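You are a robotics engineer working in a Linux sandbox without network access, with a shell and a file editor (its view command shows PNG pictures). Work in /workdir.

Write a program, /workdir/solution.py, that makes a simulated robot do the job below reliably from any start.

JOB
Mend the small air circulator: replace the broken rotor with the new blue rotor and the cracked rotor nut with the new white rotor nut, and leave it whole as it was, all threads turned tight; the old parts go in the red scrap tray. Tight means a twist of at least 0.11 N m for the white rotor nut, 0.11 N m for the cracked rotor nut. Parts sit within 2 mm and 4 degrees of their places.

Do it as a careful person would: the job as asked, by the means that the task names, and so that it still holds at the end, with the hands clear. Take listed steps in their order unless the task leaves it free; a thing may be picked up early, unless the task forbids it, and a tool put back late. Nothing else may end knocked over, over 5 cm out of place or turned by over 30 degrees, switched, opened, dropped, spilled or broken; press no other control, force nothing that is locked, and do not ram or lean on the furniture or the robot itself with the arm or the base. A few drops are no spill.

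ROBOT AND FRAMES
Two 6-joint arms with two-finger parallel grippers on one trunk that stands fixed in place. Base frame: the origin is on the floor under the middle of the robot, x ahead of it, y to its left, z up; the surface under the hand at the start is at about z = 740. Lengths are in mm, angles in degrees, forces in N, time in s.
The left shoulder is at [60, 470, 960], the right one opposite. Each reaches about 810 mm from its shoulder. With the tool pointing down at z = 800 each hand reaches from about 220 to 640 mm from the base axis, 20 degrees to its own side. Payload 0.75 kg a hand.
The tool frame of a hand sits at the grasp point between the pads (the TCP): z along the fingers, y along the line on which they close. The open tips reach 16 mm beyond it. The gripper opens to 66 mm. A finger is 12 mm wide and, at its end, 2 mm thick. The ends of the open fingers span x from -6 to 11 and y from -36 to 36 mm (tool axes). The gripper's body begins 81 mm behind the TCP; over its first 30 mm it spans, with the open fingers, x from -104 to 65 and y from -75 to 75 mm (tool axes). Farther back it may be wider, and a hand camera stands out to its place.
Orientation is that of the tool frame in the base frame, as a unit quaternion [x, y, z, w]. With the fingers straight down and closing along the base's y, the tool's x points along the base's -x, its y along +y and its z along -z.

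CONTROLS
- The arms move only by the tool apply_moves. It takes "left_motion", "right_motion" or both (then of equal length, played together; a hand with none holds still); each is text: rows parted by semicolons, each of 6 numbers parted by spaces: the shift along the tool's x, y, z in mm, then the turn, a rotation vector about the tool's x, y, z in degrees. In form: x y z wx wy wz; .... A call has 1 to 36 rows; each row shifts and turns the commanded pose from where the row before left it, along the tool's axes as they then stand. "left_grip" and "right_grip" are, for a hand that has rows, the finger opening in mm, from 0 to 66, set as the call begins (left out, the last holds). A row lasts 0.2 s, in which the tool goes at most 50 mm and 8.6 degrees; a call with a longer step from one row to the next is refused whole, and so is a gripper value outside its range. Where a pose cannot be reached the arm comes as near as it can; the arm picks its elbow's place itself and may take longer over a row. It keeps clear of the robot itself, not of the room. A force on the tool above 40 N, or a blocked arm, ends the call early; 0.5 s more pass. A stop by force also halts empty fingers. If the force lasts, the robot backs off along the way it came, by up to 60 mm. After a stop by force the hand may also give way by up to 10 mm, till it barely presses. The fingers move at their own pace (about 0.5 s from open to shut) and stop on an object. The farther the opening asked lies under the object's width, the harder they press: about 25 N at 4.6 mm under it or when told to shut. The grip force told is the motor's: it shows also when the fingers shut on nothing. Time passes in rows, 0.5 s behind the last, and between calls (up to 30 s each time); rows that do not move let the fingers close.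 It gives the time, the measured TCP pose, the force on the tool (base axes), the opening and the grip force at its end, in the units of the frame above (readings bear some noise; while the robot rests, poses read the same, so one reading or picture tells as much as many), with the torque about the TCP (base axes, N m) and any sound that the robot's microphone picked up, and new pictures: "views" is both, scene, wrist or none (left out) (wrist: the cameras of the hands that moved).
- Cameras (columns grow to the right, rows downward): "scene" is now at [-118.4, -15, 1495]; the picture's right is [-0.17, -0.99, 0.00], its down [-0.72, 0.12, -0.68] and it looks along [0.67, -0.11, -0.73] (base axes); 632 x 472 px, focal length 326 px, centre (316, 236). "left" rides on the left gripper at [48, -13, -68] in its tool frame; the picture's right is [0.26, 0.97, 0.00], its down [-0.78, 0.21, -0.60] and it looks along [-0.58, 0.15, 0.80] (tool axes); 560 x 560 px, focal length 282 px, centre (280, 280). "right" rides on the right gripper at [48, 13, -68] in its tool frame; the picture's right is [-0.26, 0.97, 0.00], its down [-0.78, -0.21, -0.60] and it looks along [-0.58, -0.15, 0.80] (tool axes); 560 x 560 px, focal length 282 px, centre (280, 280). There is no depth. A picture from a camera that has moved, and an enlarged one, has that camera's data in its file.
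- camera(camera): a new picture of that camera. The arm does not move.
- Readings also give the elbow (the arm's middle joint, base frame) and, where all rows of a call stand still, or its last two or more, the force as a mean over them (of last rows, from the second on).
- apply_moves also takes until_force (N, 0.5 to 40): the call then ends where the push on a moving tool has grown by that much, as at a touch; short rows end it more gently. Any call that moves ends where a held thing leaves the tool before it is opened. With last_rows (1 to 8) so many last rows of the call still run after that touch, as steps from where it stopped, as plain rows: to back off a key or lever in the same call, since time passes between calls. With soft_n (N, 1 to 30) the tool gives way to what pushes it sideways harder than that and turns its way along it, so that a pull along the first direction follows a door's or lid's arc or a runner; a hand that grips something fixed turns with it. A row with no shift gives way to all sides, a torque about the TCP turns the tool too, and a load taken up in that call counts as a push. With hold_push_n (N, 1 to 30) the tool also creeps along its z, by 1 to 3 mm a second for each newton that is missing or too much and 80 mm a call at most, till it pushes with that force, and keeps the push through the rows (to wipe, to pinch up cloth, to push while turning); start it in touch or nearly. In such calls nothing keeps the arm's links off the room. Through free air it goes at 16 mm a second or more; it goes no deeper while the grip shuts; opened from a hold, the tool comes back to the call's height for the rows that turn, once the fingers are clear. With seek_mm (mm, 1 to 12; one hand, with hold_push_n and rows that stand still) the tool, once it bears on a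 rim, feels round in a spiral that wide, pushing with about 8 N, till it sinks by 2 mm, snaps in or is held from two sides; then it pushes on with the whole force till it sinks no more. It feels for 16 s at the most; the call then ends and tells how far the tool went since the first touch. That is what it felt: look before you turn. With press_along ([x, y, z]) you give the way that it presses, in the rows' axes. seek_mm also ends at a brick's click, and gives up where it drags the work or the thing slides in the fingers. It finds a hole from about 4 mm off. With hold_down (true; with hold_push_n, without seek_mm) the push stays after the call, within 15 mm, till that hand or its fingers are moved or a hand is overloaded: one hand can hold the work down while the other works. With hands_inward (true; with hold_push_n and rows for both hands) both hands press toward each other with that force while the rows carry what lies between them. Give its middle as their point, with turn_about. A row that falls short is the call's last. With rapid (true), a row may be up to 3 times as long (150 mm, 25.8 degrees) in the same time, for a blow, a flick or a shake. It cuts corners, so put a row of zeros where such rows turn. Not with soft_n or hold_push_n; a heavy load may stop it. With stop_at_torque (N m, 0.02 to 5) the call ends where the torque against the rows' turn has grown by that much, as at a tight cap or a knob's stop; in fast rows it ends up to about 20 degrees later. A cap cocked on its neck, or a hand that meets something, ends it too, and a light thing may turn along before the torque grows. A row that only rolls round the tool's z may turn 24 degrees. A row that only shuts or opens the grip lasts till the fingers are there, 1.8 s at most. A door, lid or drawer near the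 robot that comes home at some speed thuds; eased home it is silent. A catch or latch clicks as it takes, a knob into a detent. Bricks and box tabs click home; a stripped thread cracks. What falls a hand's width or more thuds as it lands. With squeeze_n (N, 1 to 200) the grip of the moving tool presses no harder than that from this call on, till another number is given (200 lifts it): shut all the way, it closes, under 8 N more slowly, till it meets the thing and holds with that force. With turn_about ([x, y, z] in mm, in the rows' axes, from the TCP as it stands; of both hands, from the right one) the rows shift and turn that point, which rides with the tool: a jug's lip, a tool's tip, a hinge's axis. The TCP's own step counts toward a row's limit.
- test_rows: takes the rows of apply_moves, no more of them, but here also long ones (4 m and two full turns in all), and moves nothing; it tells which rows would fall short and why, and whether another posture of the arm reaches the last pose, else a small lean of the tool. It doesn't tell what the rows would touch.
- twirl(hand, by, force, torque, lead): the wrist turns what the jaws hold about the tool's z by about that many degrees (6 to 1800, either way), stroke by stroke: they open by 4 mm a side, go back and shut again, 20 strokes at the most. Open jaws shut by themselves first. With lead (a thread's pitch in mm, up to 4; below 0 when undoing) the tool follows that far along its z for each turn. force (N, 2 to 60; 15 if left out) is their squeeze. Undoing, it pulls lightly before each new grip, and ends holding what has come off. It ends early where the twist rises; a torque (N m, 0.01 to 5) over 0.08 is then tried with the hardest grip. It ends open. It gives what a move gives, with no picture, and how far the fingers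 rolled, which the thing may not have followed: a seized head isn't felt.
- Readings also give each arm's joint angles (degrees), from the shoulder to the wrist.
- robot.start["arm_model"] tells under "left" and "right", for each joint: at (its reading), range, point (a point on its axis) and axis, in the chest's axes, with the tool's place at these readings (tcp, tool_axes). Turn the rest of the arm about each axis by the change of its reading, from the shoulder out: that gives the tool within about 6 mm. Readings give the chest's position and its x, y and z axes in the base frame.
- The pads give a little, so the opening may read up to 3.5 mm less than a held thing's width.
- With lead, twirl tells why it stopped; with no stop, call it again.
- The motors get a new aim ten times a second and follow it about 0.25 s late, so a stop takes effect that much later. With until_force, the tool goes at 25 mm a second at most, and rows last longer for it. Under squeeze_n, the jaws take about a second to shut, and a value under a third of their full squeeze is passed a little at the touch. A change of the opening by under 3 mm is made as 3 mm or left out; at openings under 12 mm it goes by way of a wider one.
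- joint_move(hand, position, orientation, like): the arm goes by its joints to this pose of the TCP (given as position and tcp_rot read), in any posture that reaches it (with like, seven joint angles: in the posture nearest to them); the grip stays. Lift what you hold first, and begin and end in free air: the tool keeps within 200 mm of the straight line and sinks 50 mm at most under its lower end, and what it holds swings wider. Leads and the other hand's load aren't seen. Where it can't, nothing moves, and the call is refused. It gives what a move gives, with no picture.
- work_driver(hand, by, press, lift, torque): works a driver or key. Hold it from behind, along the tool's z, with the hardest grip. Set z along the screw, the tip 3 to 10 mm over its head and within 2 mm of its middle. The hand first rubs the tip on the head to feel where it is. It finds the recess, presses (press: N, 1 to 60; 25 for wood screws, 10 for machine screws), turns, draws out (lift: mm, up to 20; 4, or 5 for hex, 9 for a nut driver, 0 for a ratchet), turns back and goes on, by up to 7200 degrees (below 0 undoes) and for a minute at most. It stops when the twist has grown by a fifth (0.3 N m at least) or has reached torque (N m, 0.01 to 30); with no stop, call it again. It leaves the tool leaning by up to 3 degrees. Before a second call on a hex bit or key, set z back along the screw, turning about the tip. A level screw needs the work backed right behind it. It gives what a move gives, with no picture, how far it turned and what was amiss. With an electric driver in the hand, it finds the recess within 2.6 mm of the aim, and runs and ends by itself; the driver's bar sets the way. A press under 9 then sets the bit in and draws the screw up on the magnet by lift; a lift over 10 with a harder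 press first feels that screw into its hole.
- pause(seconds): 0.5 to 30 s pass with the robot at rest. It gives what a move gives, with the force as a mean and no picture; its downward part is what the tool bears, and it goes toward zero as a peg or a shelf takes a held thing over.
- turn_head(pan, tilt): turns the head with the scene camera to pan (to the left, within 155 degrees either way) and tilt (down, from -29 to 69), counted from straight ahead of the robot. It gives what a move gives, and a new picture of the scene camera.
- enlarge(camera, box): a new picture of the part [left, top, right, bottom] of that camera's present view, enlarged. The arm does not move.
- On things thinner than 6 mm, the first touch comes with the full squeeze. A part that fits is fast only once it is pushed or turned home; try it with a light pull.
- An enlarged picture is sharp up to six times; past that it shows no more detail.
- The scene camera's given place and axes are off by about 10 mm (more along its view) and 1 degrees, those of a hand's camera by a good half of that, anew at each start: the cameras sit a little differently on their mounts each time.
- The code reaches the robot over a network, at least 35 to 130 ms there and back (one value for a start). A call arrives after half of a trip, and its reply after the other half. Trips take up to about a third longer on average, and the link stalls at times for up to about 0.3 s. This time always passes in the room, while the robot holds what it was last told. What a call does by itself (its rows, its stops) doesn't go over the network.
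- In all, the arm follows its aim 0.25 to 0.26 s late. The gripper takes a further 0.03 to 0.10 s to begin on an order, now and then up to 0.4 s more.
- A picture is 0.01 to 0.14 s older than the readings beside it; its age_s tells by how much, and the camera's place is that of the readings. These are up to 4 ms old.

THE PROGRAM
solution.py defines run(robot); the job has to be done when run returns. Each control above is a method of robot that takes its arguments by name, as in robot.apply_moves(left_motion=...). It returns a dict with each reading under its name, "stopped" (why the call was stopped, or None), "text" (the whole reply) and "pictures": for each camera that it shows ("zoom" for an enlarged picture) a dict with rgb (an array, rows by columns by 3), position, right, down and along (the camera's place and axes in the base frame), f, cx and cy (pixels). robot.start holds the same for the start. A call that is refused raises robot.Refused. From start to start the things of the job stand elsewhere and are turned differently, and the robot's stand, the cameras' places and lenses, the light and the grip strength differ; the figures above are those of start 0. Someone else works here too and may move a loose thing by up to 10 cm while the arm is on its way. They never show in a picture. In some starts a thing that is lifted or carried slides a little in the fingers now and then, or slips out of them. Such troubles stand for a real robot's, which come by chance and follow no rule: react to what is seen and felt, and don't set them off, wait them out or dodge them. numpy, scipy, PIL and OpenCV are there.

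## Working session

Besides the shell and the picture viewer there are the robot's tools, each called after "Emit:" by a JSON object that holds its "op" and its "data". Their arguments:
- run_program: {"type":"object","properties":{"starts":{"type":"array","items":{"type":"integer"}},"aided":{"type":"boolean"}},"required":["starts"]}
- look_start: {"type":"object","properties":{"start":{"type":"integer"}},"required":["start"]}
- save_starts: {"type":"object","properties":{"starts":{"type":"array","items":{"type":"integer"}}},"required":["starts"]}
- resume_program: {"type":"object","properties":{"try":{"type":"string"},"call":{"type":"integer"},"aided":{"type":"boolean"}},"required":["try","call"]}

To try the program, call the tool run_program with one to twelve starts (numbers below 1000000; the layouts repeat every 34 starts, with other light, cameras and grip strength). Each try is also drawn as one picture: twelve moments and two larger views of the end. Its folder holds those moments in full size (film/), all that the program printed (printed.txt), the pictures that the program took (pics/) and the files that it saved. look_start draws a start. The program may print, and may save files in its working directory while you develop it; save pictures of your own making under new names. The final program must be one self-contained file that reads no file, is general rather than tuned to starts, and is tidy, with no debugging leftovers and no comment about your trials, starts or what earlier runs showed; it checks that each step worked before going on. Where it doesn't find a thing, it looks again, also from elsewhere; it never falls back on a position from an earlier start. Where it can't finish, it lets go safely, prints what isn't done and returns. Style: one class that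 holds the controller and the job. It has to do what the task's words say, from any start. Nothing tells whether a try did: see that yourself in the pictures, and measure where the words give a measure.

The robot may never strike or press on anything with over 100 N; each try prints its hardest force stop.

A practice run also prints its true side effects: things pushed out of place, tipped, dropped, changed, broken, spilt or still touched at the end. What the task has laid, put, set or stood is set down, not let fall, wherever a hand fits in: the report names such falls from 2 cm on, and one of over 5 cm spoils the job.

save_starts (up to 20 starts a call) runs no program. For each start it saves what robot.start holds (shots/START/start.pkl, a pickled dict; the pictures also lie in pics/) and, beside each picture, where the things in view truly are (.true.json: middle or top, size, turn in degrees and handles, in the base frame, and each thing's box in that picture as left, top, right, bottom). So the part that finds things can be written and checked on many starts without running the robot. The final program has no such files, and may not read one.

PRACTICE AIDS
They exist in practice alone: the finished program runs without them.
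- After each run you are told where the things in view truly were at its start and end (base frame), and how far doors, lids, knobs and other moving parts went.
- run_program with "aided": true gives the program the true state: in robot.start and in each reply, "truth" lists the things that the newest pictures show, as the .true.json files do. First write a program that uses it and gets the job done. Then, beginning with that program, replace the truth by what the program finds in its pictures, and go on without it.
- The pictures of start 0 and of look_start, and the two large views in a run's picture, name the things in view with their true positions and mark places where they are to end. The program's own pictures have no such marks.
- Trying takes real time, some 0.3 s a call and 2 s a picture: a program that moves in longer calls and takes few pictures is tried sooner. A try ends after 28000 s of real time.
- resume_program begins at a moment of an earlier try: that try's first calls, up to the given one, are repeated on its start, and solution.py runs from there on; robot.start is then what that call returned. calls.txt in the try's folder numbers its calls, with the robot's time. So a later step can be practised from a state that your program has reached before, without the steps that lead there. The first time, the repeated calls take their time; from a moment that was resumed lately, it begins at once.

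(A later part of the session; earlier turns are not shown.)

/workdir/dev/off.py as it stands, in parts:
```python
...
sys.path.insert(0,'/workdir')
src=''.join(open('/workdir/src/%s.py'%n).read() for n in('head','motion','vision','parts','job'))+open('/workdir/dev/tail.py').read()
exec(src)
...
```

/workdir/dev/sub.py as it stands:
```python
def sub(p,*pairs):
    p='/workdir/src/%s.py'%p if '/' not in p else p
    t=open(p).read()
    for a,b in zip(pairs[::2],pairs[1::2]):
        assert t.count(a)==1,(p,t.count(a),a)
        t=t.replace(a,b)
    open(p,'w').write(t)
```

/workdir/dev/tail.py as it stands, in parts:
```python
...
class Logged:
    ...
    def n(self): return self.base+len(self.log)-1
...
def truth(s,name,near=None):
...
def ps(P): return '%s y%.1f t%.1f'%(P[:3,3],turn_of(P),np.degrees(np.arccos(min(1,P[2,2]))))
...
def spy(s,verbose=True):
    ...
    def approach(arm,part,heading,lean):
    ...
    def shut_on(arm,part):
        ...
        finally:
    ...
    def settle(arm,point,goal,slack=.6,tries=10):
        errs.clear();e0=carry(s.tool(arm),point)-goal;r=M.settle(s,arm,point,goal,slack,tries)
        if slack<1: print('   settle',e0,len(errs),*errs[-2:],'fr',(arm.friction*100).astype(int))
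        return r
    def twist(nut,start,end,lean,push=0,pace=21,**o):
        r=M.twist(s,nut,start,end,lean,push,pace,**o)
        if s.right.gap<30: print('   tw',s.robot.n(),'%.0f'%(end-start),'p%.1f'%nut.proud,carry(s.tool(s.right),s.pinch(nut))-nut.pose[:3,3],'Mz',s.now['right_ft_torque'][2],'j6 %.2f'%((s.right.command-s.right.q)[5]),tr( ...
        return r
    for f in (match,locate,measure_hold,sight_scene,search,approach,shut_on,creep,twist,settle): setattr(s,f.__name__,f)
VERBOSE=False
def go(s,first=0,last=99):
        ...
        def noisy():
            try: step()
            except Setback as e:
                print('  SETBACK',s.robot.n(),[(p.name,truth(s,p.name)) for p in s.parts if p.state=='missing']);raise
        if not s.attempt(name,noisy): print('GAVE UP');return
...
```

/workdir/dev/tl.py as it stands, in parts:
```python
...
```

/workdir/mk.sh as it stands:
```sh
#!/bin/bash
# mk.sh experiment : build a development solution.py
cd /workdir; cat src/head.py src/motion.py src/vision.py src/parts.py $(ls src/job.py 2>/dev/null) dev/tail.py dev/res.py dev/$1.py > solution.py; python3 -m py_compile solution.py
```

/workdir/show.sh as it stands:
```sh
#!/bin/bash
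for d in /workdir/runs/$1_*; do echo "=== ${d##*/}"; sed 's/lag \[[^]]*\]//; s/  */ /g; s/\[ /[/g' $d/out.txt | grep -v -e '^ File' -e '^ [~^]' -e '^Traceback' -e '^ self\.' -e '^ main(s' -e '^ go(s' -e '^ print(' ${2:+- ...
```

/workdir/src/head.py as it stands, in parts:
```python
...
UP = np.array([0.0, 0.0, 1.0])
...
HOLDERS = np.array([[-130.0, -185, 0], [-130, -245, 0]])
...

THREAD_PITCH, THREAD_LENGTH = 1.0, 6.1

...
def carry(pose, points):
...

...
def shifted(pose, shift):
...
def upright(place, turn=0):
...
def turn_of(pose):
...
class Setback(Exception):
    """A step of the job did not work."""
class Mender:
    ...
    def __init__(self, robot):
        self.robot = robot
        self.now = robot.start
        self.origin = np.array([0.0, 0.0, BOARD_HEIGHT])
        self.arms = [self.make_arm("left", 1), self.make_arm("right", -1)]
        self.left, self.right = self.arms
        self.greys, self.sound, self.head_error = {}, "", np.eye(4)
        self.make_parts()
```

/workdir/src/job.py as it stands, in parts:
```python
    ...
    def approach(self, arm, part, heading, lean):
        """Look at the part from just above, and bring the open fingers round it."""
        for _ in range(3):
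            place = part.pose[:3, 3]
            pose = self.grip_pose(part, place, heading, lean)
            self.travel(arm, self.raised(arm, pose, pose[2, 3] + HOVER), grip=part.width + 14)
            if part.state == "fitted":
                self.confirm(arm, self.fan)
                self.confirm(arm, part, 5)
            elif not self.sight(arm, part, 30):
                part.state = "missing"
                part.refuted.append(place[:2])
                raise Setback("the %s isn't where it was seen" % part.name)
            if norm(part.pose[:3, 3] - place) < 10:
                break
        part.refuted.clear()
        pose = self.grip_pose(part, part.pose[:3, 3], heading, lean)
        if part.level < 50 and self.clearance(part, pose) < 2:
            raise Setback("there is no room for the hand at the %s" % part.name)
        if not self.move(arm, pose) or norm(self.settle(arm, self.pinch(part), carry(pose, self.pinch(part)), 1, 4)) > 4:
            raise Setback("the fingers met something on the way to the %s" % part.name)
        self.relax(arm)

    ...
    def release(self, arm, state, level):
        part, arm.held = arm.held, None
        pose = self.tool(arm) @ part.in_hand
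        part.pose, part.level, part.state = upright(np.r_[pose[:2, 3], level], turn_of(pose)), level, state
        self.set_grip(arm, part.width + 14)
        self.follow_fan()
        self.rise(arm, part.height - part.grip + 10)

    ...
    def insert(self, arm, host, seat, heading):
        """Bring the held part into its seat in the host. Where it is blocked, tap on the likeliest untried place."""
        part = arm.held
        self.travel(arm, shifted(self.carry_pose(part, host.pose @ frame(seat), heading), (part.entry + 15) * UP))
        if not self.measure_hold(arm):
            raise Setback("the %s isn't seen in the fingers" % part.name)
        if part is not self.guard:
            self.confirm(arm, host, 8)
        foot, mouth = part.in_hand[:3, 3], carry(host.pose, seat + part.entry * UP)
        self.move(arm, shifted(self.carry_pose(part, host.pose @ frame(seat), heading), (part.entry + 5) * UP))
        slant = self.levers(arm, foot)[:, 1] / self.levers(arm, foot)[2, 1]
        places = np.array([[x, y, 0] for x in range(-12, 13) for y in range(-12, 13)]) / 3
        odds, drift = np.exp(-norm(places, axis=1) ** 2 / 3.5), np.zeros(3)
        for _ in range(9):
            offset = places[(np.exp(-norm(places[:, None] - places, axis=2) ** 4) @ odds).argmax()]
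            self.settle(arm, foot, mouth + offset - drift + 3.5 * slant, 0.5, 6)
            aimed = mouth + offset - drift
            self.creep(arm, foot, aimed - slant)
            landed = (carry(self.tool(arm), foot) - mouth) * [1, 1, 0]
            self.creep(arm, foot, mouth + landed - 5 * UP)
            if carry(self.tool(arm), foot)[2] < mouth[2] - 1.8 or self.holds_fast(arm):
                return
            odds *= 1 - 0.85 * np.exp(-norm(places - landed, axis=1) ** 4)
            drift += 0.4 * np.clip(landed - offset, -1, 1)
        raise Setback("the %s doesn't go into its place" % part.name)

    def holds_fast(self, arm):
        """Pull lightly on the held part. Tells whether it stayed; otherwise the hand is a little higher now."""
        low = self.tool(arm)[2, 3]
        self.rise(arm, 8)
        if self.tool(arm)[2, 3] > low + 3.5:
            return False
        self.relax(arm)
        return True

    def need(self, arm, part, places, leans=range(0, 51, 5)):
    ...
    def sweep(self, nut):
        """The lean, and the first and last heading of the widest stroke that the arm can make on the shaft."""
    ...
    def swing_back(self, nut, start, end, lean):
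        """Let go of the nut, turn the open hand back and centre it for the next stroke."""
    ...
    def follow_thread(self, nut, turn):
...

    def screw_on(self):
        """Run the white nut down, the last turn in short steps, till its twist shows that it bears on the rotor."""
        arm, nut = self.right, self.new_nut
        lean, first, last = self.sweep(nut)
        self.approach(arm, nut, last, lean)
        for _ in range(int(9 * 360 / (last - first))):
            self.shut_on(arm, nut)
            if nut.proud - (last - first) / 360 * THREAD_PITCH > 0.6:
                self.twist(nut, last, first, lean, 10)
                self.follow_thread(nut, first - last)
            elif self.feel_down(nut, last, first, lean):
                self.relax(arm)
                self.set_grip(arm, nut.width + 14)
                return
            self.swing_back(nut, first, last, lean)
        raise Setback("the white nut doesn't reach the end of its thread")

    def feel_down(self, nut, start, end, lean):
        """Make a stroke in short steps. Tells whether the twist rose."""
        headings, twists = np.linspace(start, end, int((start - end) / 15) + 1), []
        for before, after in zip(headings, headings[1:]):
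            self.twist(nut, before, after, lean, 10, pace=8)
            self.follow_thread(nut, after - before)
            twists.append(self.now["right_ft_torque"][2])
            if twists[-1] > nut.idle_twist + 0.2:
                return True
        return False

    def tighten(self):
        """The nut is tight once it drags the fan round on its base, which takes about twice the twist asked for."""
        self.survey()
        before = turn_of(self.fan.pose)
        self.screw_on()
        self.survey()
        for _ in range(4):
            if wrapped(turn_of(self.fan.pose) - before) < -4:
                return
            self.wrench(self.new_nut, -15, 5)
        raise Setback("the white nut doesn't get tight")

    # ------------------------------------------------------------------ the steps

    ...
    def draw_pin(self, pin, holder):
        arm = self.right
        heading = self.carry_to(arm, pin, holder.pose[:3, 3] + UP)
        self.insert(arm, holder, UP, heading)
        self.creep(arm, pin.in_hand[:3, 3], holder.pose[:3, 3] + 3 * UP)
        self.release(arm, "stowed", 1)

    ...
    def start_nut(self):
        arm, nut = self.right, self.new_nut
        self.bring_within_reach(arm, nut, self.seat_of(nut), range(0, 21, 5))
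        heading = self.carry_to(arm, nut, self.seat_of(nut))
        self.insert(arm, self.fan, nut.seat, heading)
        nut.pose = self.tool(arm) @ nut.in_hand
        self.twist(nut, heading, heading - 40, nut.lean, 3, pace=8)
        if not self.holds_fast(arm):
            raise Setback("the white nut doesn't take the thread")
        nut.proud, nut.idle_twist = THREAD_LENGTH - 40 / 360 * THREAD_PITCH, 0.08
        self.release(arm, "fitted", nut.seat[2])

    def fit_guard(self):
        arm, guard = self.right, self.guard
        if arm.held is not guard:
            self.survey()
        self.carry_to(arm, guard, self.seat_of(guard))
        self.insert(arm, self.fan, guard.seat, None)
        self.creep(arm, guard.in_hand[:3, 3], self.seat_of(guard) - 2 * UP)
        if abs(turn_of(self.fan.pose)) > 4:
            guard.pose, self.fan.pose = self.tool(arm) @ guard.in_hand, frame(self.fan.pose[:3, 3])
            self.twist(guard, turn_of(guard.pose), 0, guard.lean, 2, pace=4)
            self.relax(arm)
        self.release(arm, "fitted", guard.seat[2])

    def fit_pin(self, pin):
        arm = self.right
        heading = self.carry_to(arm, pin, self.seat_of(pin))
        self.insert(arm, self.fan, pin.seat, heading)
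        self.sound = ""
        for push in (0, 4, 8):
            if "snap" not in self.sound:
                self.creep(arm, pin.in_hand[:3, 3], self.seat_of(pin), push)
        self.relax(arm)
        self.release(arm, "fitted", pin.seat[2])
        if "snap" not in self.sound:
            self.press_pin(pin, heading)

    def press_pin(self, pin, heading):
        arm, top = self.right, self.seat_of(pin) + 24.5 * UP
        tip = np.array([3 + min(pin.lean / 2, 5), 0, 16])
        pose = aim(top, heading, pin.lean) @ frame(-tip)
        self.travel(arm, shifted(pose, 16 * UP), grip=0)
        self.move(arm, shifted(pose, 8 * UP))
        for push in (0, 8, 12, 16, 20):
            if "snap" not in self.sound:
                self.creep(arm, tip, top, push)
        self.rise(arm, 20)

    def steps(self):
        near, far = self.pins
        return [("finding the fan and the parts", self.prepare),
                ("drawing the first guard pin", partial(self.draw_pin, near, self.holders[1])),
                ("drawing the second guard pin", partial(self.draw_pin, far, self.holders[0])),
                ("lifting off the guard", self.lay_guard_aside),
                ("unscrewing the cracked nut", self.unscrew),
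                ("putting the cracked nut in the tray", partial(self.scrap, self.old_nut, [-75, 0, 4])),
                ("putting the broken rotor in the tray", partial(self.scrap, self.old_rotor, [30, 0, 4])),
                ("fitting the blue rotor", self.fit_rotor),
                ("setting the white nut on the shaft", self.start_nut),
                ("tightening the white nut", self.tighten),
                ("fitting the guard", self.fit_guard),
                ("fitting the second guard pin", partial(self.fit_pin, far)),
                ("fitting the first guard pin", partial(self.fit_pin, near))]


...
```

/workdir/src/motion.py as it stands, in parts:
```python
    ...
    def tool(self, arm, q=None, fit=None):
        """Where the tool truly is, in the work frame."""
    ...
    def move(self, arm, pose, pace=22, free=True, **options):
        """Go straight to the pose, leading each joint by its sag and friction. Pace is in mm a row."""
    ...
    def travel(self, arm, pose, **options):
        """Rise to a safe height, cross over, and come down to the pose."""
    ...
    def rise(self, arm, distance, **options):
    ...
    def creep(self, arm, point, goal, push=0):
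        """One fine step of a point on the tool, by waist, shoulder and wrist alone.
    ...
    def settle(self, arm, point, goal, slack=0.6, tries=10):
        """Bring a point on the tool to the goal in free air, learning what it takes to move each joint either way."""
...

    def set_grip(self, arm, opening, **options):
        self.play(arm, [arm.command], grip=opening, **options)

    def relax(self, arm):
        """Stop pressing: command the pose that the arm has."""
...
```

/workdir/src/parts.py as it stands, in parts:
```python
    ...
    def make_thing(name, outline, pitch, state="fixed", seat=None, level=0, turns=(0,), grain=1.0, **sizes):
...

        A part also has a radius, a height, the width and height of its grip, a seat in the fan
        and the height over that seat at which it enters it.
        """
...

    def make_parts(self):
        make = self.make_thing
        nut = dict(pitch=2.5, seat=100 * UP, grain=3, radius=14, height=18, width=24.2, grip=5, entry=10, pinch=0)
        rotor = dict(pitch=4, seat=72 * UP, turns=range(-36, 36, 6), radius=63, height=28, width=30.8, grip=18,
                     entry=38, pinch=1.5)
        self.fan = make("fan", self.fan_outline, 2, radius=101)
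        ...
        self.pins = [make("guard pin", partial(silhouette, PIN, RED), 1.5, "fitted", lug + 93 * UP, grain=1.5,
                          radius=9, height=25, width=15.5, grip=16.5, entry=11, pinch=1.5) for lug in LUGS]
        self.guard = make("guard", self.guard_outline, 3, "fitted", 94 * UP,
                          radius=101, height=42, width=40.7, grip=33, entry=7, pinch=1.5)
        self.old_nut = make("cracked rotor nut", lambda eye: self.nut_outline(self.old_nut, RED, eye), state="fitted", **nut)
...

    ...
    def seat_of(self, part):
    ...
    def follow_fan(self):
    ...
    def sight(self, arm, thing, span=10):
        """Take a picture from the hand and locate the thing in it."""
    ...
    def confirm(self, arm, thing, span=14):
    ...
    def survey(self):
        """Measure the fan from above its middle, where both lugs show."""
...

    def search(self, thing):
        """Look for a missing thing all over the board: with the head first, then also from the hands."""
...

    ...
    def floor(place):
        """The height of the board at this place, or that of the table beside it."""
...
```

```bash
cd /workdir && cat > /tmp/e.py <<'EOF'
exec(open('/workdir/dev/sub.py').read())
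t=open('/workdir/src/job.py').read()
a=t.index('    def screw_on(');b=t.index('    # ------------------------------------------------------------------ the steps')
t=t[:a]+'''    def screw_on(self):
        """Run the white nut down till its twist shows it tight, and find it tight again under a new grip."""
        arm, nut = self.right, self.new_nut
        self.survey()
        lean, first, last = self.sweep(nut)
        self.approach(arm, nut, last, lean)
        tight = False
        for _ in range(int(10 * 360 / (last - first))):
            self.shut_on(arm, nut)
            end = first
            if nut.proud - (last - first) / 360 * THREAD_PITCH > 0.5:
                self.turn_down(nut, last, first, lean, 21)
            else:
                was_tight = tight
                end, tight = self.feel_down(nut, last, first, lean, 5 if tight else 10)
                if was_tight and tight and last - end < 40:
                    self.relax(arm)
                    self.set_grip(arm, nut.width + 14)
                    return
            self.swing_back(nut, end, last, lean)
        raise Setback("the white nut doesn't get tight")

    def turn_down(self, nut, start, end, lean, pace):
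        """Turn the nut on with the fan pressed down. Gives its twist beyond the wrist's usual friction."""
        self.twist(nut, start, end, lean, 10, pace)
        self.follow_thread(nut, end - start)
        self.twists.append(self.now["right_ft_torque"][2])
        return self.twists[-1] - np.median(self.twists)

    def feel_down(self, nut, start, end, lean, step):
        """Make a stroke in short steps, till the twist rises or the fan slips. Gives the last heading, and whether so."""
        headings, risen = np.linspace(start, end, int((start - end) / step) + 1), 0
        for before, after in zip(headings, headings[1:]):
            twist = self.turn_down(nut, before, after, lean, 8)
            risen = risen + 1 if twist > TIGHT else 0
            if twist > 1.8 * TIGHT or risen == 3:
                return after, True
        return end, False

'''+t[b:]
open('/workdir/src/job.py','w').write(t)
sub('job','''("tightening the white nut", self.tighten)''','''("screwing the white nut tight", self.screw_on)''',
'nut.proud, nut.idle_twist = THREAD_LENGTH - 40 / 360 * THREAD_PITCH, 0.08','nut.proud = THREAD_LENGTH - 40 / 360 * THREAD_PITCH')
sub('head','THREAD_PITCH, THREAD_LENGTH = 1.0, 6.1','THREAD_PITCH, THREAD_LENGTH, TIGHT = 1.0, 6.1, 0.11',
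'''self.head_error = {}, "", np.eye(4)''','''self.head_error, self.twists = {}, "", np.eye(4), []''')
t=open('/workdir/dev/tail.py').read()
t=t.replace("if slack<1: print('   settle'","if slack<.6: print('   settle'")
t=t.replace("""        if s.right.gap<30: print('   tw'""","""        if s.right.gap<30 and abs(end-start)<11 and s.now['right_ft_torque'][2]<np.median(s.twists+[.08])+.1: print('%.2f'%s.now['right_ft_torque'][2],end=' ')
        elif s.right.gap<30 or nut is s.guard: print('   tw'""")
open('/workdir/dev/tail.py','w').write(t)
EOF
python3 /tmp/e.py; ./mk.sh y1
```

```text
(no output)
```

Emit:
{"op": "resume_program", "data": {"try": "runs/045_start5", "call": 379, "aided": true}}

```text
start 5: the program ran to its end; ended at 795 s after 136 calls; force stops 0; side effects: none; picture: runs/046_start5/film.png
truly, at the start (base frame, mm): blue rotor middle [520.0, 39.0, 763.0], turned -90.0 degrees; front guard middle [470.0, -135.0, 864.0], turned -90.0 degrees; white rotor nut middle [303.0, -200.0, 758.0], turned 144.0 degrees; guard pin middle [470.0, -43.0, 854.0], turned -90.0 degrees; guard pin middle [470.0, -227.0, 854.0], turned -90.0 degrees; broken rotor middle [463.0, -138.0, 835.0], turned -90.0 degrees; cracked rotor nut middle [470.0, -135.0, 858.0], turned -90.0 degrees; red scrap tray top [450.0, 219.0, 753.0], turned -90.0 degrees; small fan body middle [470.0, -135.0, 804.0], turned -90.0 degrees; red scrap tray middle [450.0, 219.0, 760.0], turned -90.0 degrees; fan parts board middle [450.0, -70.0, 750.0], turned -90.0 degrees
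truly, at the end (base frame, mm): blue rotor middle [462.0, -140.0, 835.0], turned -127.0 degrees; front guard middle [450.0, -557.0, 761.0], turned -92.0 degrees; white rotor nut middle [464.0, -137.0, 858.0], turned 106.0 degrees; guard pin middle [340.0, -320.0, 762.0], turned -50.0 degrees; guard pin middle [340.0, -380.0, 762.0], turned -74.0 degrees; broken rotor middle [475.0, 208.0, 767.0], turned -36.0 degrees; cracked rotor nut middle [374.0, 215.0, 762.0], turned -70.0 degrees; red scrap tray top [450.0, 219.0, 753.0], turned -90.0 degrees; small fan body middle [464.0, -137.0, 804.0], turned -89.0 degrees; fan parts board middle [450.0, -70.0, 750.0], turned -90.0 degrees; small air circulator leaflet middle [751.0, -91.0, 873.0], turned -91.0 degrees; red scrap tray middle [450.0, 219.0, 760.0], turned -90.0 degrees
```

```bash
cd /workdir && ./show.sh 046 'shut.*gap 2[34]' 190 | sed 's/white rotor nut/wn/' | tail -n +12 | head -100
```

```text
 tw 409 -270 p4.5 [0.3 -0.6 9.4] Mz 0.08 j6 0.75 wn [-7, -3, 104] y64 t0 | fan [-7, -3, 0] y2 t0
 414 loc fan h53 s0.77 o0 [-6.6 -2.4 -0.2] y1.6 t0.1 T [-7, -3, 0] y2 t0
 tw 418 -270 p3.7 [0. 0.9 8.6] Mz 0.06 j6 0.64 wn [-7, -3, 103] y154 t0 | fan [-7, -3, 0] y2 t0
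 423 loc fan h51 s0.76 o0 [-6.7 -2.7 -0.2] y1.6 t0.2 T [-7, -3, 0] y2 t0
 tw 429 -270 p3.0 [0.2 0.5 8.1] Mz 0.07 j6 0.42 wn [-6, -3, 102] y243 t0 | fan [-6, -3, 0] y2 t0
 434 loc fan h50 s0.75 o1 [-6.6 -2.5 -0.2] y1.6 t0.2 T [-6, -3, 0] y2 t0
 tw 439 -270 p2.2 [0.1 -0.1 8.7] Mz 0.12 j6 0.73 wn [-6, -2, 102] y-27 t0 | fan [-6, -2, 0] y2 t0
 444 loc fan h51 s0.76 o1 [-6.3 -2.5 -0.3] y1.6 t0.2 T [-6, -2, 0] y2 t0
 tw 447 -270 p1.5 [-0.2 0.1 9.6] Mz 0.07 j6 0.60 wn [-6, -2, 101] y62 t0 | fan [-6, -2, 0] y2 t0
 452 loc fan h52 s0.78 o0 [-6.2 -2.5 -0.2] y1.6 t0.2 T [-6, -2, 0] y2 t0
0.04 0.06 0.07 0.06 0.09 0.10 0.12 0.07 0.07 0.07 0.10 0.06 0.09 0.10 0.07 0.06 0.10 0.08 0.06 0.13 0.17 tw 477 -10 p0.2 [0.4 -0.1 8.2] Mz 0.24 j6 0.70 wn [-6, -2, 100] y201 t0 
 tw 479 -10 p0.1 [0.1 0.2 8.2] Mz 0.49 j6 1.30 wn [-6, -2, 100] y196 t0 | fan [-6, -2, 0] y1 t0
 484 loc fan h50 s0.76 o1 [-6.5 -2.4 -0. ] y1.6 t0.2 T [-6, -2, 0] y1 t0
 tw 488 -5 p0.1 [1.8 0.1 11.7] Mz 0.42 j6 1.45 wn [-6, -2, 100] y196 t0 | fan [-6, -2, 0] y1 t0
== dump s10 call 491 t 749.0
## 10 fitting the guard
 495 loc fan h111 s0.85 o0 [-6.1 -2.1 -0.3] y1.3 t0.0 T [-6, -2, 0] y1 t0
 495 approach right guard hd -3 lean 0
 498 loc guard h39 s1.00 o0 [-20.9 -420.9 -8.8] y-2.5 t0.1 T [-21, -421, -9] y-2 t0
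 shut 501 pt [-18.2 -420.8 29.1] F [1.1 -0.4 0.3] Mz 0.01 gap 40.6
 STOP 503 apply_moves stopped in row 1 (right hand): the held thing left the tool; the commanded pose is now the measured one
 SETBACK 503 [('guard', '[-20, -422, -9] y-2 t0')]
While fitting the guard: the guard slipped out of the fingers.
 509 loc fan h86 s0.80 o0 [-5.9 -2.1 0. ] y1.4 t0.0 T [-6, -2, 0] y1 t0
 search guard [20. 316. 0.] y-2.6 t0.0 T [-20, -422, -9] y-2 t0
 SETBACK 511 []
While fitting the guard: the right hand finds no way to hold the guard.
 513 loc fan h86 s0.81 o0 [-6. -2.3 -0.3] y1.3 t0.1 T [-6, -2, 0] y1 t0
 SETBACK 513 []
While fitting the guard: the right hand finds no way to hold the guard.
 515 loc fan h86 s0.81 o0 [-6.1 -2.1 -0. ] y1.3 t0.0 T [-6, -2, 0] y1 t0
 SETBACK 515 []
While fitting the guard: the right hand finds no way to hold the guard.
GAVE UP
real time 279 cpu 4
```

```bash
cd /workdir && python3 dev/tl.py 046_start5 498 506 'front guard' | cut -c1-220; python3 dev/tl.py 041_start9 246 249 'broken rotor' | cut -c1-220; grep -l 'slipped' runs/*/out.txt
```

```text
498 camera [([449.0, -556.0, 761.0], -92.0, 0)]
499 769.1 r 5  [451.5, -553.2, 789.9] [0.8, 0.2, 1.4] gap 54.6 0.0   [([449.0, -556.0, 761.0], -92.0, 0)]
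500 770.0 r 1  [451.6, -553.3, 789.4] [-2.4, 0.1, -0.5] gap 54.6 0.0   [([449.0, -556.0, 761.0], -92.0, 0)]
501 771.5 r 1 0.0 [453.2, -553.3, 789.4] [1.1, -0.4, 0.3] gap 40.6 33.1   [([450.0, -555.0, 761.0], -92.0, 0)]
502 772.7 r 3  [454.8, -553.4, 802.7] [-0.7, 0.0, -3.4] gap 42.0 0.1   [([452.0, -555.0, 765.0], -92.0, 0)]
503 773.8 r 9  [454.6, -553.3, 803.6] [-1.0, 0.8, 0.5] gap 0.0 25.2  stopped in row 1 (right hand): the held thing left [([450.0, -557.0, 761.0], -92.0, 0)]
504 774.6 r 1  [455.8, -553.4, 803.7] [0.0, 0.2, -2.4] gap 0.0 25.3   [([450.0, -557.0, 761.0], -92.0, 0)]
505 776.3 r 5  [461.6, -555.8, 849.7] [-1.3, -0.3, -3.1] gap 0.0 26.3   [([450.0, -557.0, 761.0], -92.0, 0)]
506 778.1 r 6  [466.0, -556.7, 911.4] [-0.3, -0.5, -3.5] gap 0.0 25.8   [([450.0, -557.0, 761.0], -92.0, 0)]
246 392.5 r 1  [421.4, -176.4, 853.5] [-1.4, -2.3, -0.7] gap 44.4 0.1   [([413.0, -188.0, 835.0], -90.0, 0)]
247 394.0 r 1 0.0 [421.8, -177.0, 853.7] [1.0, -0.1, -0.4] gap 30.7 33.1   [([413.0, -188.0, 835.0], -90.0, 0)]
248 396.2 r 6  [423.5, -175.4, 902.2] [-0.2, -0.4, 0.2] gap 0.0 25.2  stopped in row 6 (right hand): the held thing left [([413.0, -188.0, 835.0], -92.0, 0)]
249 397.0 r 1  [422.8, -175.9, 898.9] [0.9, 1.0, 1.8] gap 0.0 25.0   [([413.0, -188.0, 835.0], -92.0, 0)]
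runs/029_start0/out.txt
runs/040_start0/out.txt
runs/040_start5/out.txt
runs/041_start9/out.txt
runs/046_start5/out.txt
```

```bash
cd /workdir && cat > /tmp/e.py <<'EOF'
exec(open('/workdir/dev/sub.py').read())
t=open('/workdir/src/job.py').read()
a=t.index('    def feel_down(');b=t.index('    # ------------------------------------------------------------------ the steps')
t=t[:a]+'''    def feel_down(self, nut, start, end, lean, step):
        """Make a stroke in short steps till the twist is high, or stays raised as the fan slips.

        Gives the last heading, and whether that happened.
        """
        heading, raised = start, 0
        while heading - step >= end:
            twist = self.turn_down(nut, heading, heading - step, lean, 8)
            heading, raised = heading - step, raised + step if twist > TIGHT else 0
            if twist > 1.8 * TIGHT or raised > 22:
                return heading, True
            step = 3.5 if twist > 0.6 * TIGHT else min(2 * step, 10)
        return heading, False

'''+t[b:]
open('/workdir/src/job.py','w').write(t)
sub('job','5 if tight else 10','3 if tight else 10','''            if part.state == "fitted":
                self.confirm(arm, self.fan)
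                self.confirm(arm, part, 5)
            elif not self.sight(arm, part, 30):
''','''            if part.state == "fitted":
                self.confirm(arm, self.fan)
            if not self.sight(arm, part, 5 if part.state == "fitted" else 30):
''')
sub('motion','''                part, arm.held = arm.held, None
                part.state, part.pose = "missing", self.tool(arm) @ part.in_hand
                raise Setback("the %s slipped out of the fingers" % part.name)
''','''                self.lose(arm)
''')
sub('parts','''    def search(self''','''    def lose(self, arm):
        """The held part is gone from the fingers: expect it straight below."""
        part, arm.held = arm.held, None
        pose = self.tool(arm) @ part.in_hand
        part.state, part.level = "loose", self.floor(pose[:2, 3])
        if part in self.pins and norm(HOLDERS[:, :2] - pose[:2, 3], axis=1).min() < 4 and pose[2, 3] < 14:
            part.state, part.level = "stowed", 1
        if norm(self.seat_of(part)[:2] - pose[:2, 3]) < 6:
            part.state = "fitted"
        part.pose = upright(np.r_[pose[:2, 3], part.level], turn_of(pose))
        self.follow_fan()
        raise Setback("the %s slipped out of the fingers" % part.name)

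    def search(self''')
t=open('/workdir/dev/tail.py').read()
t=t.replace("print('  SETBACK',s.robot.n(),[(p.name,truth(s,p.name)) for p in s.parts if p.state=='missing']);raise","print('  SETBACK',s.robot.n(),[(p.name,p.state,ps(p.pose),truth(s,p.name)) for p in s.parts if p.state=='missing' or p.name in str(e) and 'slipped' in str(e)]);raise")
t=t.replace("    for f in (match,","""    def lose(arm):
        print('   LOSE',arm.held.name,ps(s.tool(arm)@arm.held.in_hand));M.lose(s,arm)
    for f in (lose,match,""")
open('/workdir/dev/tail.py','w').write(t)
EOF
python3 /tmp/e.py; ./mk.sh y1
```

```text
(no output)
```

Emit:
{"op": "resume_program", "data": {"try": "runs/046_start5", "call": 491, "aided": true}}

```text
start 5: the program ran to its end; ended at 880 s after 90 calls; force stops 0; side effects: none; picture: runs/047_start5/film.png
truly, at the start (base frame, mm): blue rotor middle [520.0, 39.0, 763.0], turned -90.0 degrees; front guard middle [470.0, -135.0, 864.0], turned -90.0 degrees; white rotor nut middle [303.0, -200.0, 758.0], turned 144.0 degrees; guard pin middle [470.0, -43.0, 854.0], turned -90.0 degrees; guard pin middle [470.0, -227.0, 854.0], turned -90.0 degrees; broken rotor middle [463.0, -138.0, 835.0], turned -90.0 degrees; cracked rotor nut middle [470.0, -135.0, 858.0], turned -90.0 degrees; red scrap tray top [450.0, 219.0, 753.0], turned -90.0 degrees; small fan body middle [470.0, -135.0, 804.0], turned -90.0 degrees; red scrap tray middle [450.0, 219.0, 760.0], turned -90.0 degrees; fan parts board middle [450.0, -70.0, 750.0], turned -90.0 degrees
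truly, at the end (base frame, mm): blue rotor middle [462.0, -140.0, 835.0], turned -127.0 degrees; front guard middle [464.0, -136.0, 864.0], turned -89.0 degrees; guard pin middle [458.0, -48.0, 859.0], turned -55.0 degrees; guard pin middle [340.0, -380.0, 762.0], turned -74.0 degrees; broken rotor middle [475.0, 208.0, 767.0], turned -36.0 degrees; cracked rotor nut middle [374.0, 215.0, 762.0], turned -70.0 degrees; red scrap tray top [450.0, 219.0, 753.0], turned -90.0 degrees; red scrap tray middle [450.0, 219.0, 760.0], turned -90.0 degrees; small fan body middle [464.0, -137.0, 804.0], turned -89.0 degrees
```

```bash
cd /workdir && ./show.sh 047 '' 170 | head -100
```

```text
=== 047_start5
resumed 046_start5/s10.pkl 0.028673795739763364
## 10 fitting the guard
 495 loc fan h111 s0.85 o0 [-6.5 -2.2 -0.3] y1.4 t0.1 T [-6, -2, 0] y1 t0
 495 approach right guard hd -3 lean 0
 498 loc guard h39 s1.00 o0 [-20.8 -421. -8.9] y-2.5 t0.1 T [-21, -421, -9] y-2 t0
 shut 503 pt [-19.7 -421.3 28.6] F [-0.6 0. 0.3] Mz 0.02 gap 40.6
 508 hold guard h83 s0.81 o0 d [-0. 0. 0.] [-0.2 -0. 0.1] [-5.6 -1.5 116.8] y1.2 t0.3 T [-6, -2, 117] y1 t0
 settle [0.4 0.8 1.2] 6 [1.8 -0. -0.4] [-0.3 1.1 -0.6] fr [28 55 55 10 23 25]
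 516 creep [-6.5 -2.3 99.7] 0 err [0.1 1.1 1.9] Fz 0.0
 517 creep [-6.4 -1.2 95.7] 0 err [0.8 -0.3 0.8] Fz 0.9
 518 creep [-6.4 -2.2 91.7] 0 err [0.4 0.7 2.8] Fz 1.6
== dump s11 call 520 t 794.7
## 11 fitting the second guard pin
 520 approach right guard pin hd 28 lean 5
 524 loc guard pin h37 s0.97 o1 [-130.1 -185. 1.6] y27.3 t0.0 T [-130, -185, 1] y40 t0
 shut 527 pt [-130.2 -185.6 23.5] F [-1.5 -0.8 0. ] Mz 0.02 gap 15.5
 532 hold guard pin h36 s1.00 o0 d [0.2 0.5 -0. ] [0.1 -0.1 0.6] [-8.4 89.5 120. ] y12.0 t0.7 T [-9, 89, 120] y25 t2
 533 loc fan h38 s0.93 o0 [-7.3 -1.4 0. ] y0.4 t0.1 T [-6, -2, 0] y1 t0
 settle [-1.4 -1.4 -3.6] 2 [-0.1 -0.8 -1.8] [-0. -0.4 -1.4] fr [29 55 55 10 37 25]
 537 creep [-8.2 90.7 102.8] 0 err [1. -0.3 3.2] Fz 0.2
 538 creep [-7.2 90.4 98.8] 0 err [1.1 0.8 3.3] Fz 0.7
 settle [2.1 -0.8 7.5] 6 [-1.4 -1.4 1.1] [1.3 1.2 1.9] fr [31 55 55 10 30 25]
 546 creep [-9.2 91.2 102.8] 0 err [0.6 0.4 4.8] Fz 1.1
 547 creep [-8.6 91.6 98.8] 0 err [1.1 1.1 4.6] Fz -0.1
 settle [2.2 4.2 2.4] 6 [1.1 1. 2.2] [0.7 0.8 2. ] fr [35 55 55 10 43 25]
 555 creep [-9.2 90. 102.8] 0 err [0.5 0.8 5.4] Fz 0.8
 556 creep [-8.8 90.8 98.8] 0 err [0.9 1.1 0.8] Fz -0.1
 557 creep [-8. 90.8 92.8] 0 err [1.1 1.3 6.6] Fz 3.2
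 558 creep [-8. 90.8 92.8] 4 err [1.1 1. 6.7] Fz 5.7
 559 creep [-8. 90.8 92.8] 8 err [1.1 1.1 6.6] Fz 11.0
 SETBACK 562 []
While fitting the second guard pin: the right arm can't reach a place it needs.
 565 approach right guard pin hd 12 lean 5
 568 loc fan h28 s0.68 o1 [-6.5 -0.9 -0.1] y2.5 t0.1 T [-6, -2, 0] y1 t0
 569 NOLOC guard pin h21 s0.54 o1 [-14.5 84.1 92.9] y2.5 t0.1 T [-12, 87, 95] y35 t40
 SETBACK 569 [('guard pin', 'missing', '[-10.5 91.1 92.8] y2.5 t0.1', '[-12, 87, 95] y35 t40')]
While fitting the second guard pin: the guard pin isn't where it was seen.
 search guard pin [15.5 378. 0. ] y2.5 t0.0 T [-12, 87, 95] y35 t40 [-130, -245, 1] y16 t0
 SETBACK 581 []
While fitting the second guard pin: the right hand finds no way to hold the guard pin.
 SETBACK 581 []
While fitting the second guard pin: the right hand finds no way to hold the guard pin.
GAVE UP
real time 144 cpu 21
```

```bash
cd /workdir && cat > /tmp/e.py <<'EOF'
exec(open('/workdir/dev/sub.py').read())
sub('motion','''    def set_grip(self''','''    def lower(self, arm, point, goal, force, slack=1.5):
        """Lower a point on the tool to the goal, unless it bears with this force first. Gives how far it stays above."""
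        push = 0
        for _ in range(6):
            self.creep(arm, point, goal, push)
            above, borne = carry(self.tool(arm), point)[2] - goal[2], self.now[arm.name + "_wrist_force"][2]
            if above < slack or borne > force:
                break
            push += np.clip(0.7 * (force + 1 - borne), 1.5, max(above, force / 3))
        return above

    def set_grip(self''')
sub('parts','entry=10, pinch=0','entry=10, bite=1.8,\n                   pinch=0','entry=38, pinch','entry=38, bite=4, pinch','entry=11, pinch','entry=11, bite=6, pinch','entry=7, pinch','entry=7, bite=3.5, pinch',
'''        and the height over that seat at which it enters it.''','''        the height over that seat at which it enters it, and how far in it must be to have found its way.''')
sub('job','''            self.settle(arm, foot, mouth + offset - drift + 3.5 * slant, 0.5, 6)
            aimed = mouth + offset - drift
            self.creep(arm, foot, aimed - slant)
            landed = (carry(self.tool(arm), foot) - mouth) * [1, 1, 0]
            self.creep(arm, foot, mouth + landed - 5 * UP)
            if carry(self.tool(arm), foot)[2] < mouth[2] - 1.8 or self.holds_fast(arm):
                return
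''','''            self.settle(arm, foot, mouth + offset - drift + 3.5 * slant, 0.5, 6)
            self.creep(arm, foot, mouth + offset - drift - slant)
            above = self.lower(arm, foot, mouth + offset - (part.bite + 2.5) * UP, 3.5)
            landed = (carry(self.tool(arm), foot) - mouth) * [1, 1, 0]
            if above < 2.5 or self.holds_fast(arm):
                return
''','''        low = self.tool(arm)[2, 3]
        self.rise(arm, 8)
        if self.tool(arm)[2, 3] > low + 3.5:
            return False
        self.relax(arm)
        return True
''','''        foot = arm.held.in_hand[:3, 3]
        low = carry(self.tool(arm), foot)
        for pull in (0, 2, 4):
            self.creep(arm, foot, low + 5 * UP, -pull)
            if carry(self.tool(arm), foot)[2] > low[2] + 2.8:
                return False
        self.relax(arm)
        return True
''','''        for push in (0, 4, 8):
            if "snap" not in self.sound:
                self.creep(arm, pin.in_hand[:3, 3], self.seat_of(pin), push)
        self.relax(arm)
''','''        place = carry(self.tool(arm), pin.in_hand[:3, 3])
        for force in (4, 10, 16, 24):
            if "snap" not in self.sound:
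                self.lower(arm, pin.in_hand[:3, 3], np.r_[place[:2], pin.seat[2] - 2], force, 0)
        self.relax(arm)
''','''        self.travel(arm, shifted(pose, 16 * UP), grip=0)
        self.move(arm, shifted(pose, 8 * UP))
        for push in (0, 8, 12, 16, 20):
            if "snap" not in self.sound:
                self.creep(arm, tip, top, push)
''','''        self.travel(arm, self.raised(arm, pose, pose[2, 3] + 16), grip=0)
        self.settle(arm, tip, top + 8 * UP, 1, 4)
        for force in (8, 16, 24):
            if "snap" not in self.sound:
                self.lower(arm, tip, top - 3 * UP, force, 0)
''','''        self.creep(arm, pin.in_hand[:3, 3], holder.pose[:3, 3] + 3 * UP)
''','''        self.lower(arm, pin.in_hand[:3, 3], holder.pose[:3, 3] + 2 * UP, 3)
''','''        self.creep(arm, guard.in_hand[:3, 3], self.seat_of(guard) - 2 * UP)
''','''        self.lower(arm, guard.in_hand[:3, 3], self.seat_of(guard) - 2 * UP, 3)
''')
EOF
python3 /tmp/e.py; ./mk.sh y1
```

```text
(no output)
```

Emit:
{"op": "resume_program", "data": {"try": "runs/047_start5", "call": 520, "aided": true}}

```text
start 5: the program ran to its end; ended at 877 s after 64 calls; force stops 0; side effects: none; picture: runs/048_start5/film.png
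truly, at the start (base frame, mm): blue rotor middle [520.0, 39.0, 763.0], turned -90.0 degrees; front guard middle [470.0, -135.0, 864.0], turned -90.0 degrees; white rotor nut middle [303.0, -200.0, 758.0], turned 144.0 degrees; guard pin middle [470.0, -43.0, 854.0], turned -90.0 degrees; guard pin middle [470.0, -227.0, 854.0], turned -90.0 degrees; broken rotor middle [463.0, -138.0, 835.0], turned -90.0 degrees; cracked rotor nut middle [470.0, -135.0, 858.0], turned -90.0 degrees; red scrap tray top [450.0, 219.0, 753.0], turned -90.0 degrees; small fan body middle [470.0, -135.0, 804.0], turned -90.0 degrees; red scrap tray middle [450.0, 219.0, 760.0], turned -90.0 degrees; fan parts board middle [450.0, -70.0, 750.0], turned -90.0 degrees
truly, at the end (base frame, mm): blue rotor middle [462.0, -140.0, 835.0], turned -127.0 degrees; front guard middle [464.0, -136.0, 864.0], turned -89.0 degrees; guard pin middle [466.0, -229.0, 854.0], turned -92.0 degrees; broken rotor middle [475.0, 208.0, 767.0], turned -36.0 degrees; cracked rotor nut middle [374.0, 215.0, 762.0], turned -70.0 degrees; red scrap tray top [450.0, 219.0, 753.0], turned -90.0 degrees; red scrap tray middle [450.0, 219.0, 760.0], turned -90.0 degrees; small fan body middle [464.0, -137.0, 804.0], turned -89.0 degrees
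```

```bash
cd /workdir && ./show.sh 048 '' 150 | head -80
```

```text
=== 048_start5
resumed 047_start5/s11.pkl 0.010092162723786657
## 11 fitting the second guard pin
 520 approach right guard pin hd 28 lean 5
 524 loc guard pin h36 s0.97 o1 [-130.1 -185.1 1.6] y27.3 t0.0 T [-130, -185, 1] y40 t0
 shut 527 pt [-130.2 -184.2 22.8] F [-1.4 0.4 -0.4] Mz -0.01 gap 15.5
 532 hold guard pin h33 s1.00 o0 d [0.2 -0.1 -0. ] [-0.4 -0.1 0.8] [-7. 90.7 121.2] y12.0 t0.4 T [-8, 90, 121] y25 t1
 533 loc fan h37 s0.93 o0 [-7.1 -0.8 -0.2] y0.4 t0.0 T [-6, -2, 0] y1 t0
 settle [-1.7 -0.7 1.8] 6 [0.1 0.8 -1.2] [-0.2 0.2 -0.1] fr [33 55 55 10 22 25]
 541 creep [-7.9 91.1 102.8] 0 err [-0.1 -0.7 2. ] Fz -1.1
 542 creep [-7.7 91.2 95.3] 0 err [1.5 1. 6.7] Fz 2.7
 543 creep [-7.7 91.2 95.3] 1.5 err [0.3 -0.7 2.7] Fz 0.1
 544 creep [-7.7 91.2 95.3] 4.154777163006642 err [0.1 -1.1 0.4] Fz 4.1
 545 creep [-7.6 90.1 91. ] 0 err [0.2 0.1 3.5] Fz 0.5
 546 creep [-7.6 90.1 91. ] 3.15 err [0. 0. 2.4] Fz 6.3
 547 creep [-7.6 90.1 91. ] 0 err [0.1 0.3 2.7] Fz 0.5
 548 creep [-7.6 90.1 91. ] 3.3333333333333335 err [0.1 0.1 2.6] Fz 2.3
 549 creep [-7.6 90.1 91. ] 6.666666666666667 err [0.1 0.1 2.3] Fz 6.9
 550 creep [-7.6 90.1 91. ] 9.536666666666667 err [0.2 0.1 2.1] Fz 8.9
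 SOUND 551 snap
 551 creep [-7.6 90.1 91. ] 11.036666666666667 err [-0.3 -0.2 1.3] Fz 12.0
== dump s12 call 554 t 836.8
## 12 fitting the first guard pin
 554 approach right guard pin hd 18 lean 0
 558 loc guard pin h34 s0.89 o0 [-129.6 -245. 1.5] y17.9 t0.0 T [-130, -245, 1] y16 t0
 shut 562 pt [-129.2 -244. 22.2] F [-1.5 -1.8 -0.4] Mz 0.00 gap 15.5
 567 hold guard pin h28 s1.00 o0 d [0.1 1. -0. ] [0.2 -0. 0.7] [-4.6 -91.5 118.8] y0.4 t0.5 T [-5, -92, 119] y-2 t2
 568 loc fan h35 s1.00 o0 [-6.1 -1.2 -0.2] y1.2 t0.0 T [-6, -2, 0] y1 t0
 settle [1.5 1.4 1.7] 4 [1.6 1.4 -0.4] [0.4 0.2 -0.3] fr [36 55 55 10 12 25]
 574 creep [-4.4 -93.4 102.8] 0 err [0.9 0.3 0.7] Fz 1.0
 575 creep [-4.2 -93.3 95.3] 0 err [0.5 -0.5 -0.7] Fz 1.4
 576 creep [-3.8 -93.7 91. ] 0 err [0.2 0. 2.6] Fz 5.7
 577 creep [-3.8 -93.7 91. ] 0 err [0.3 -0. 2.6] Fz 5.4
 SOUND 578 snap
 578 creep [-3.8 -93.7 91. ] 3.3333333333333335 err [0.2 -0.2 1.7] Fz 7.3
 579 creep [-3.8 -93.7 91. ] 5.923333333333334 err [0.1 -0.4 1.5] Fz 10.6
== dump s13 call 582 t 872.3
real time 102 cpu 1
```

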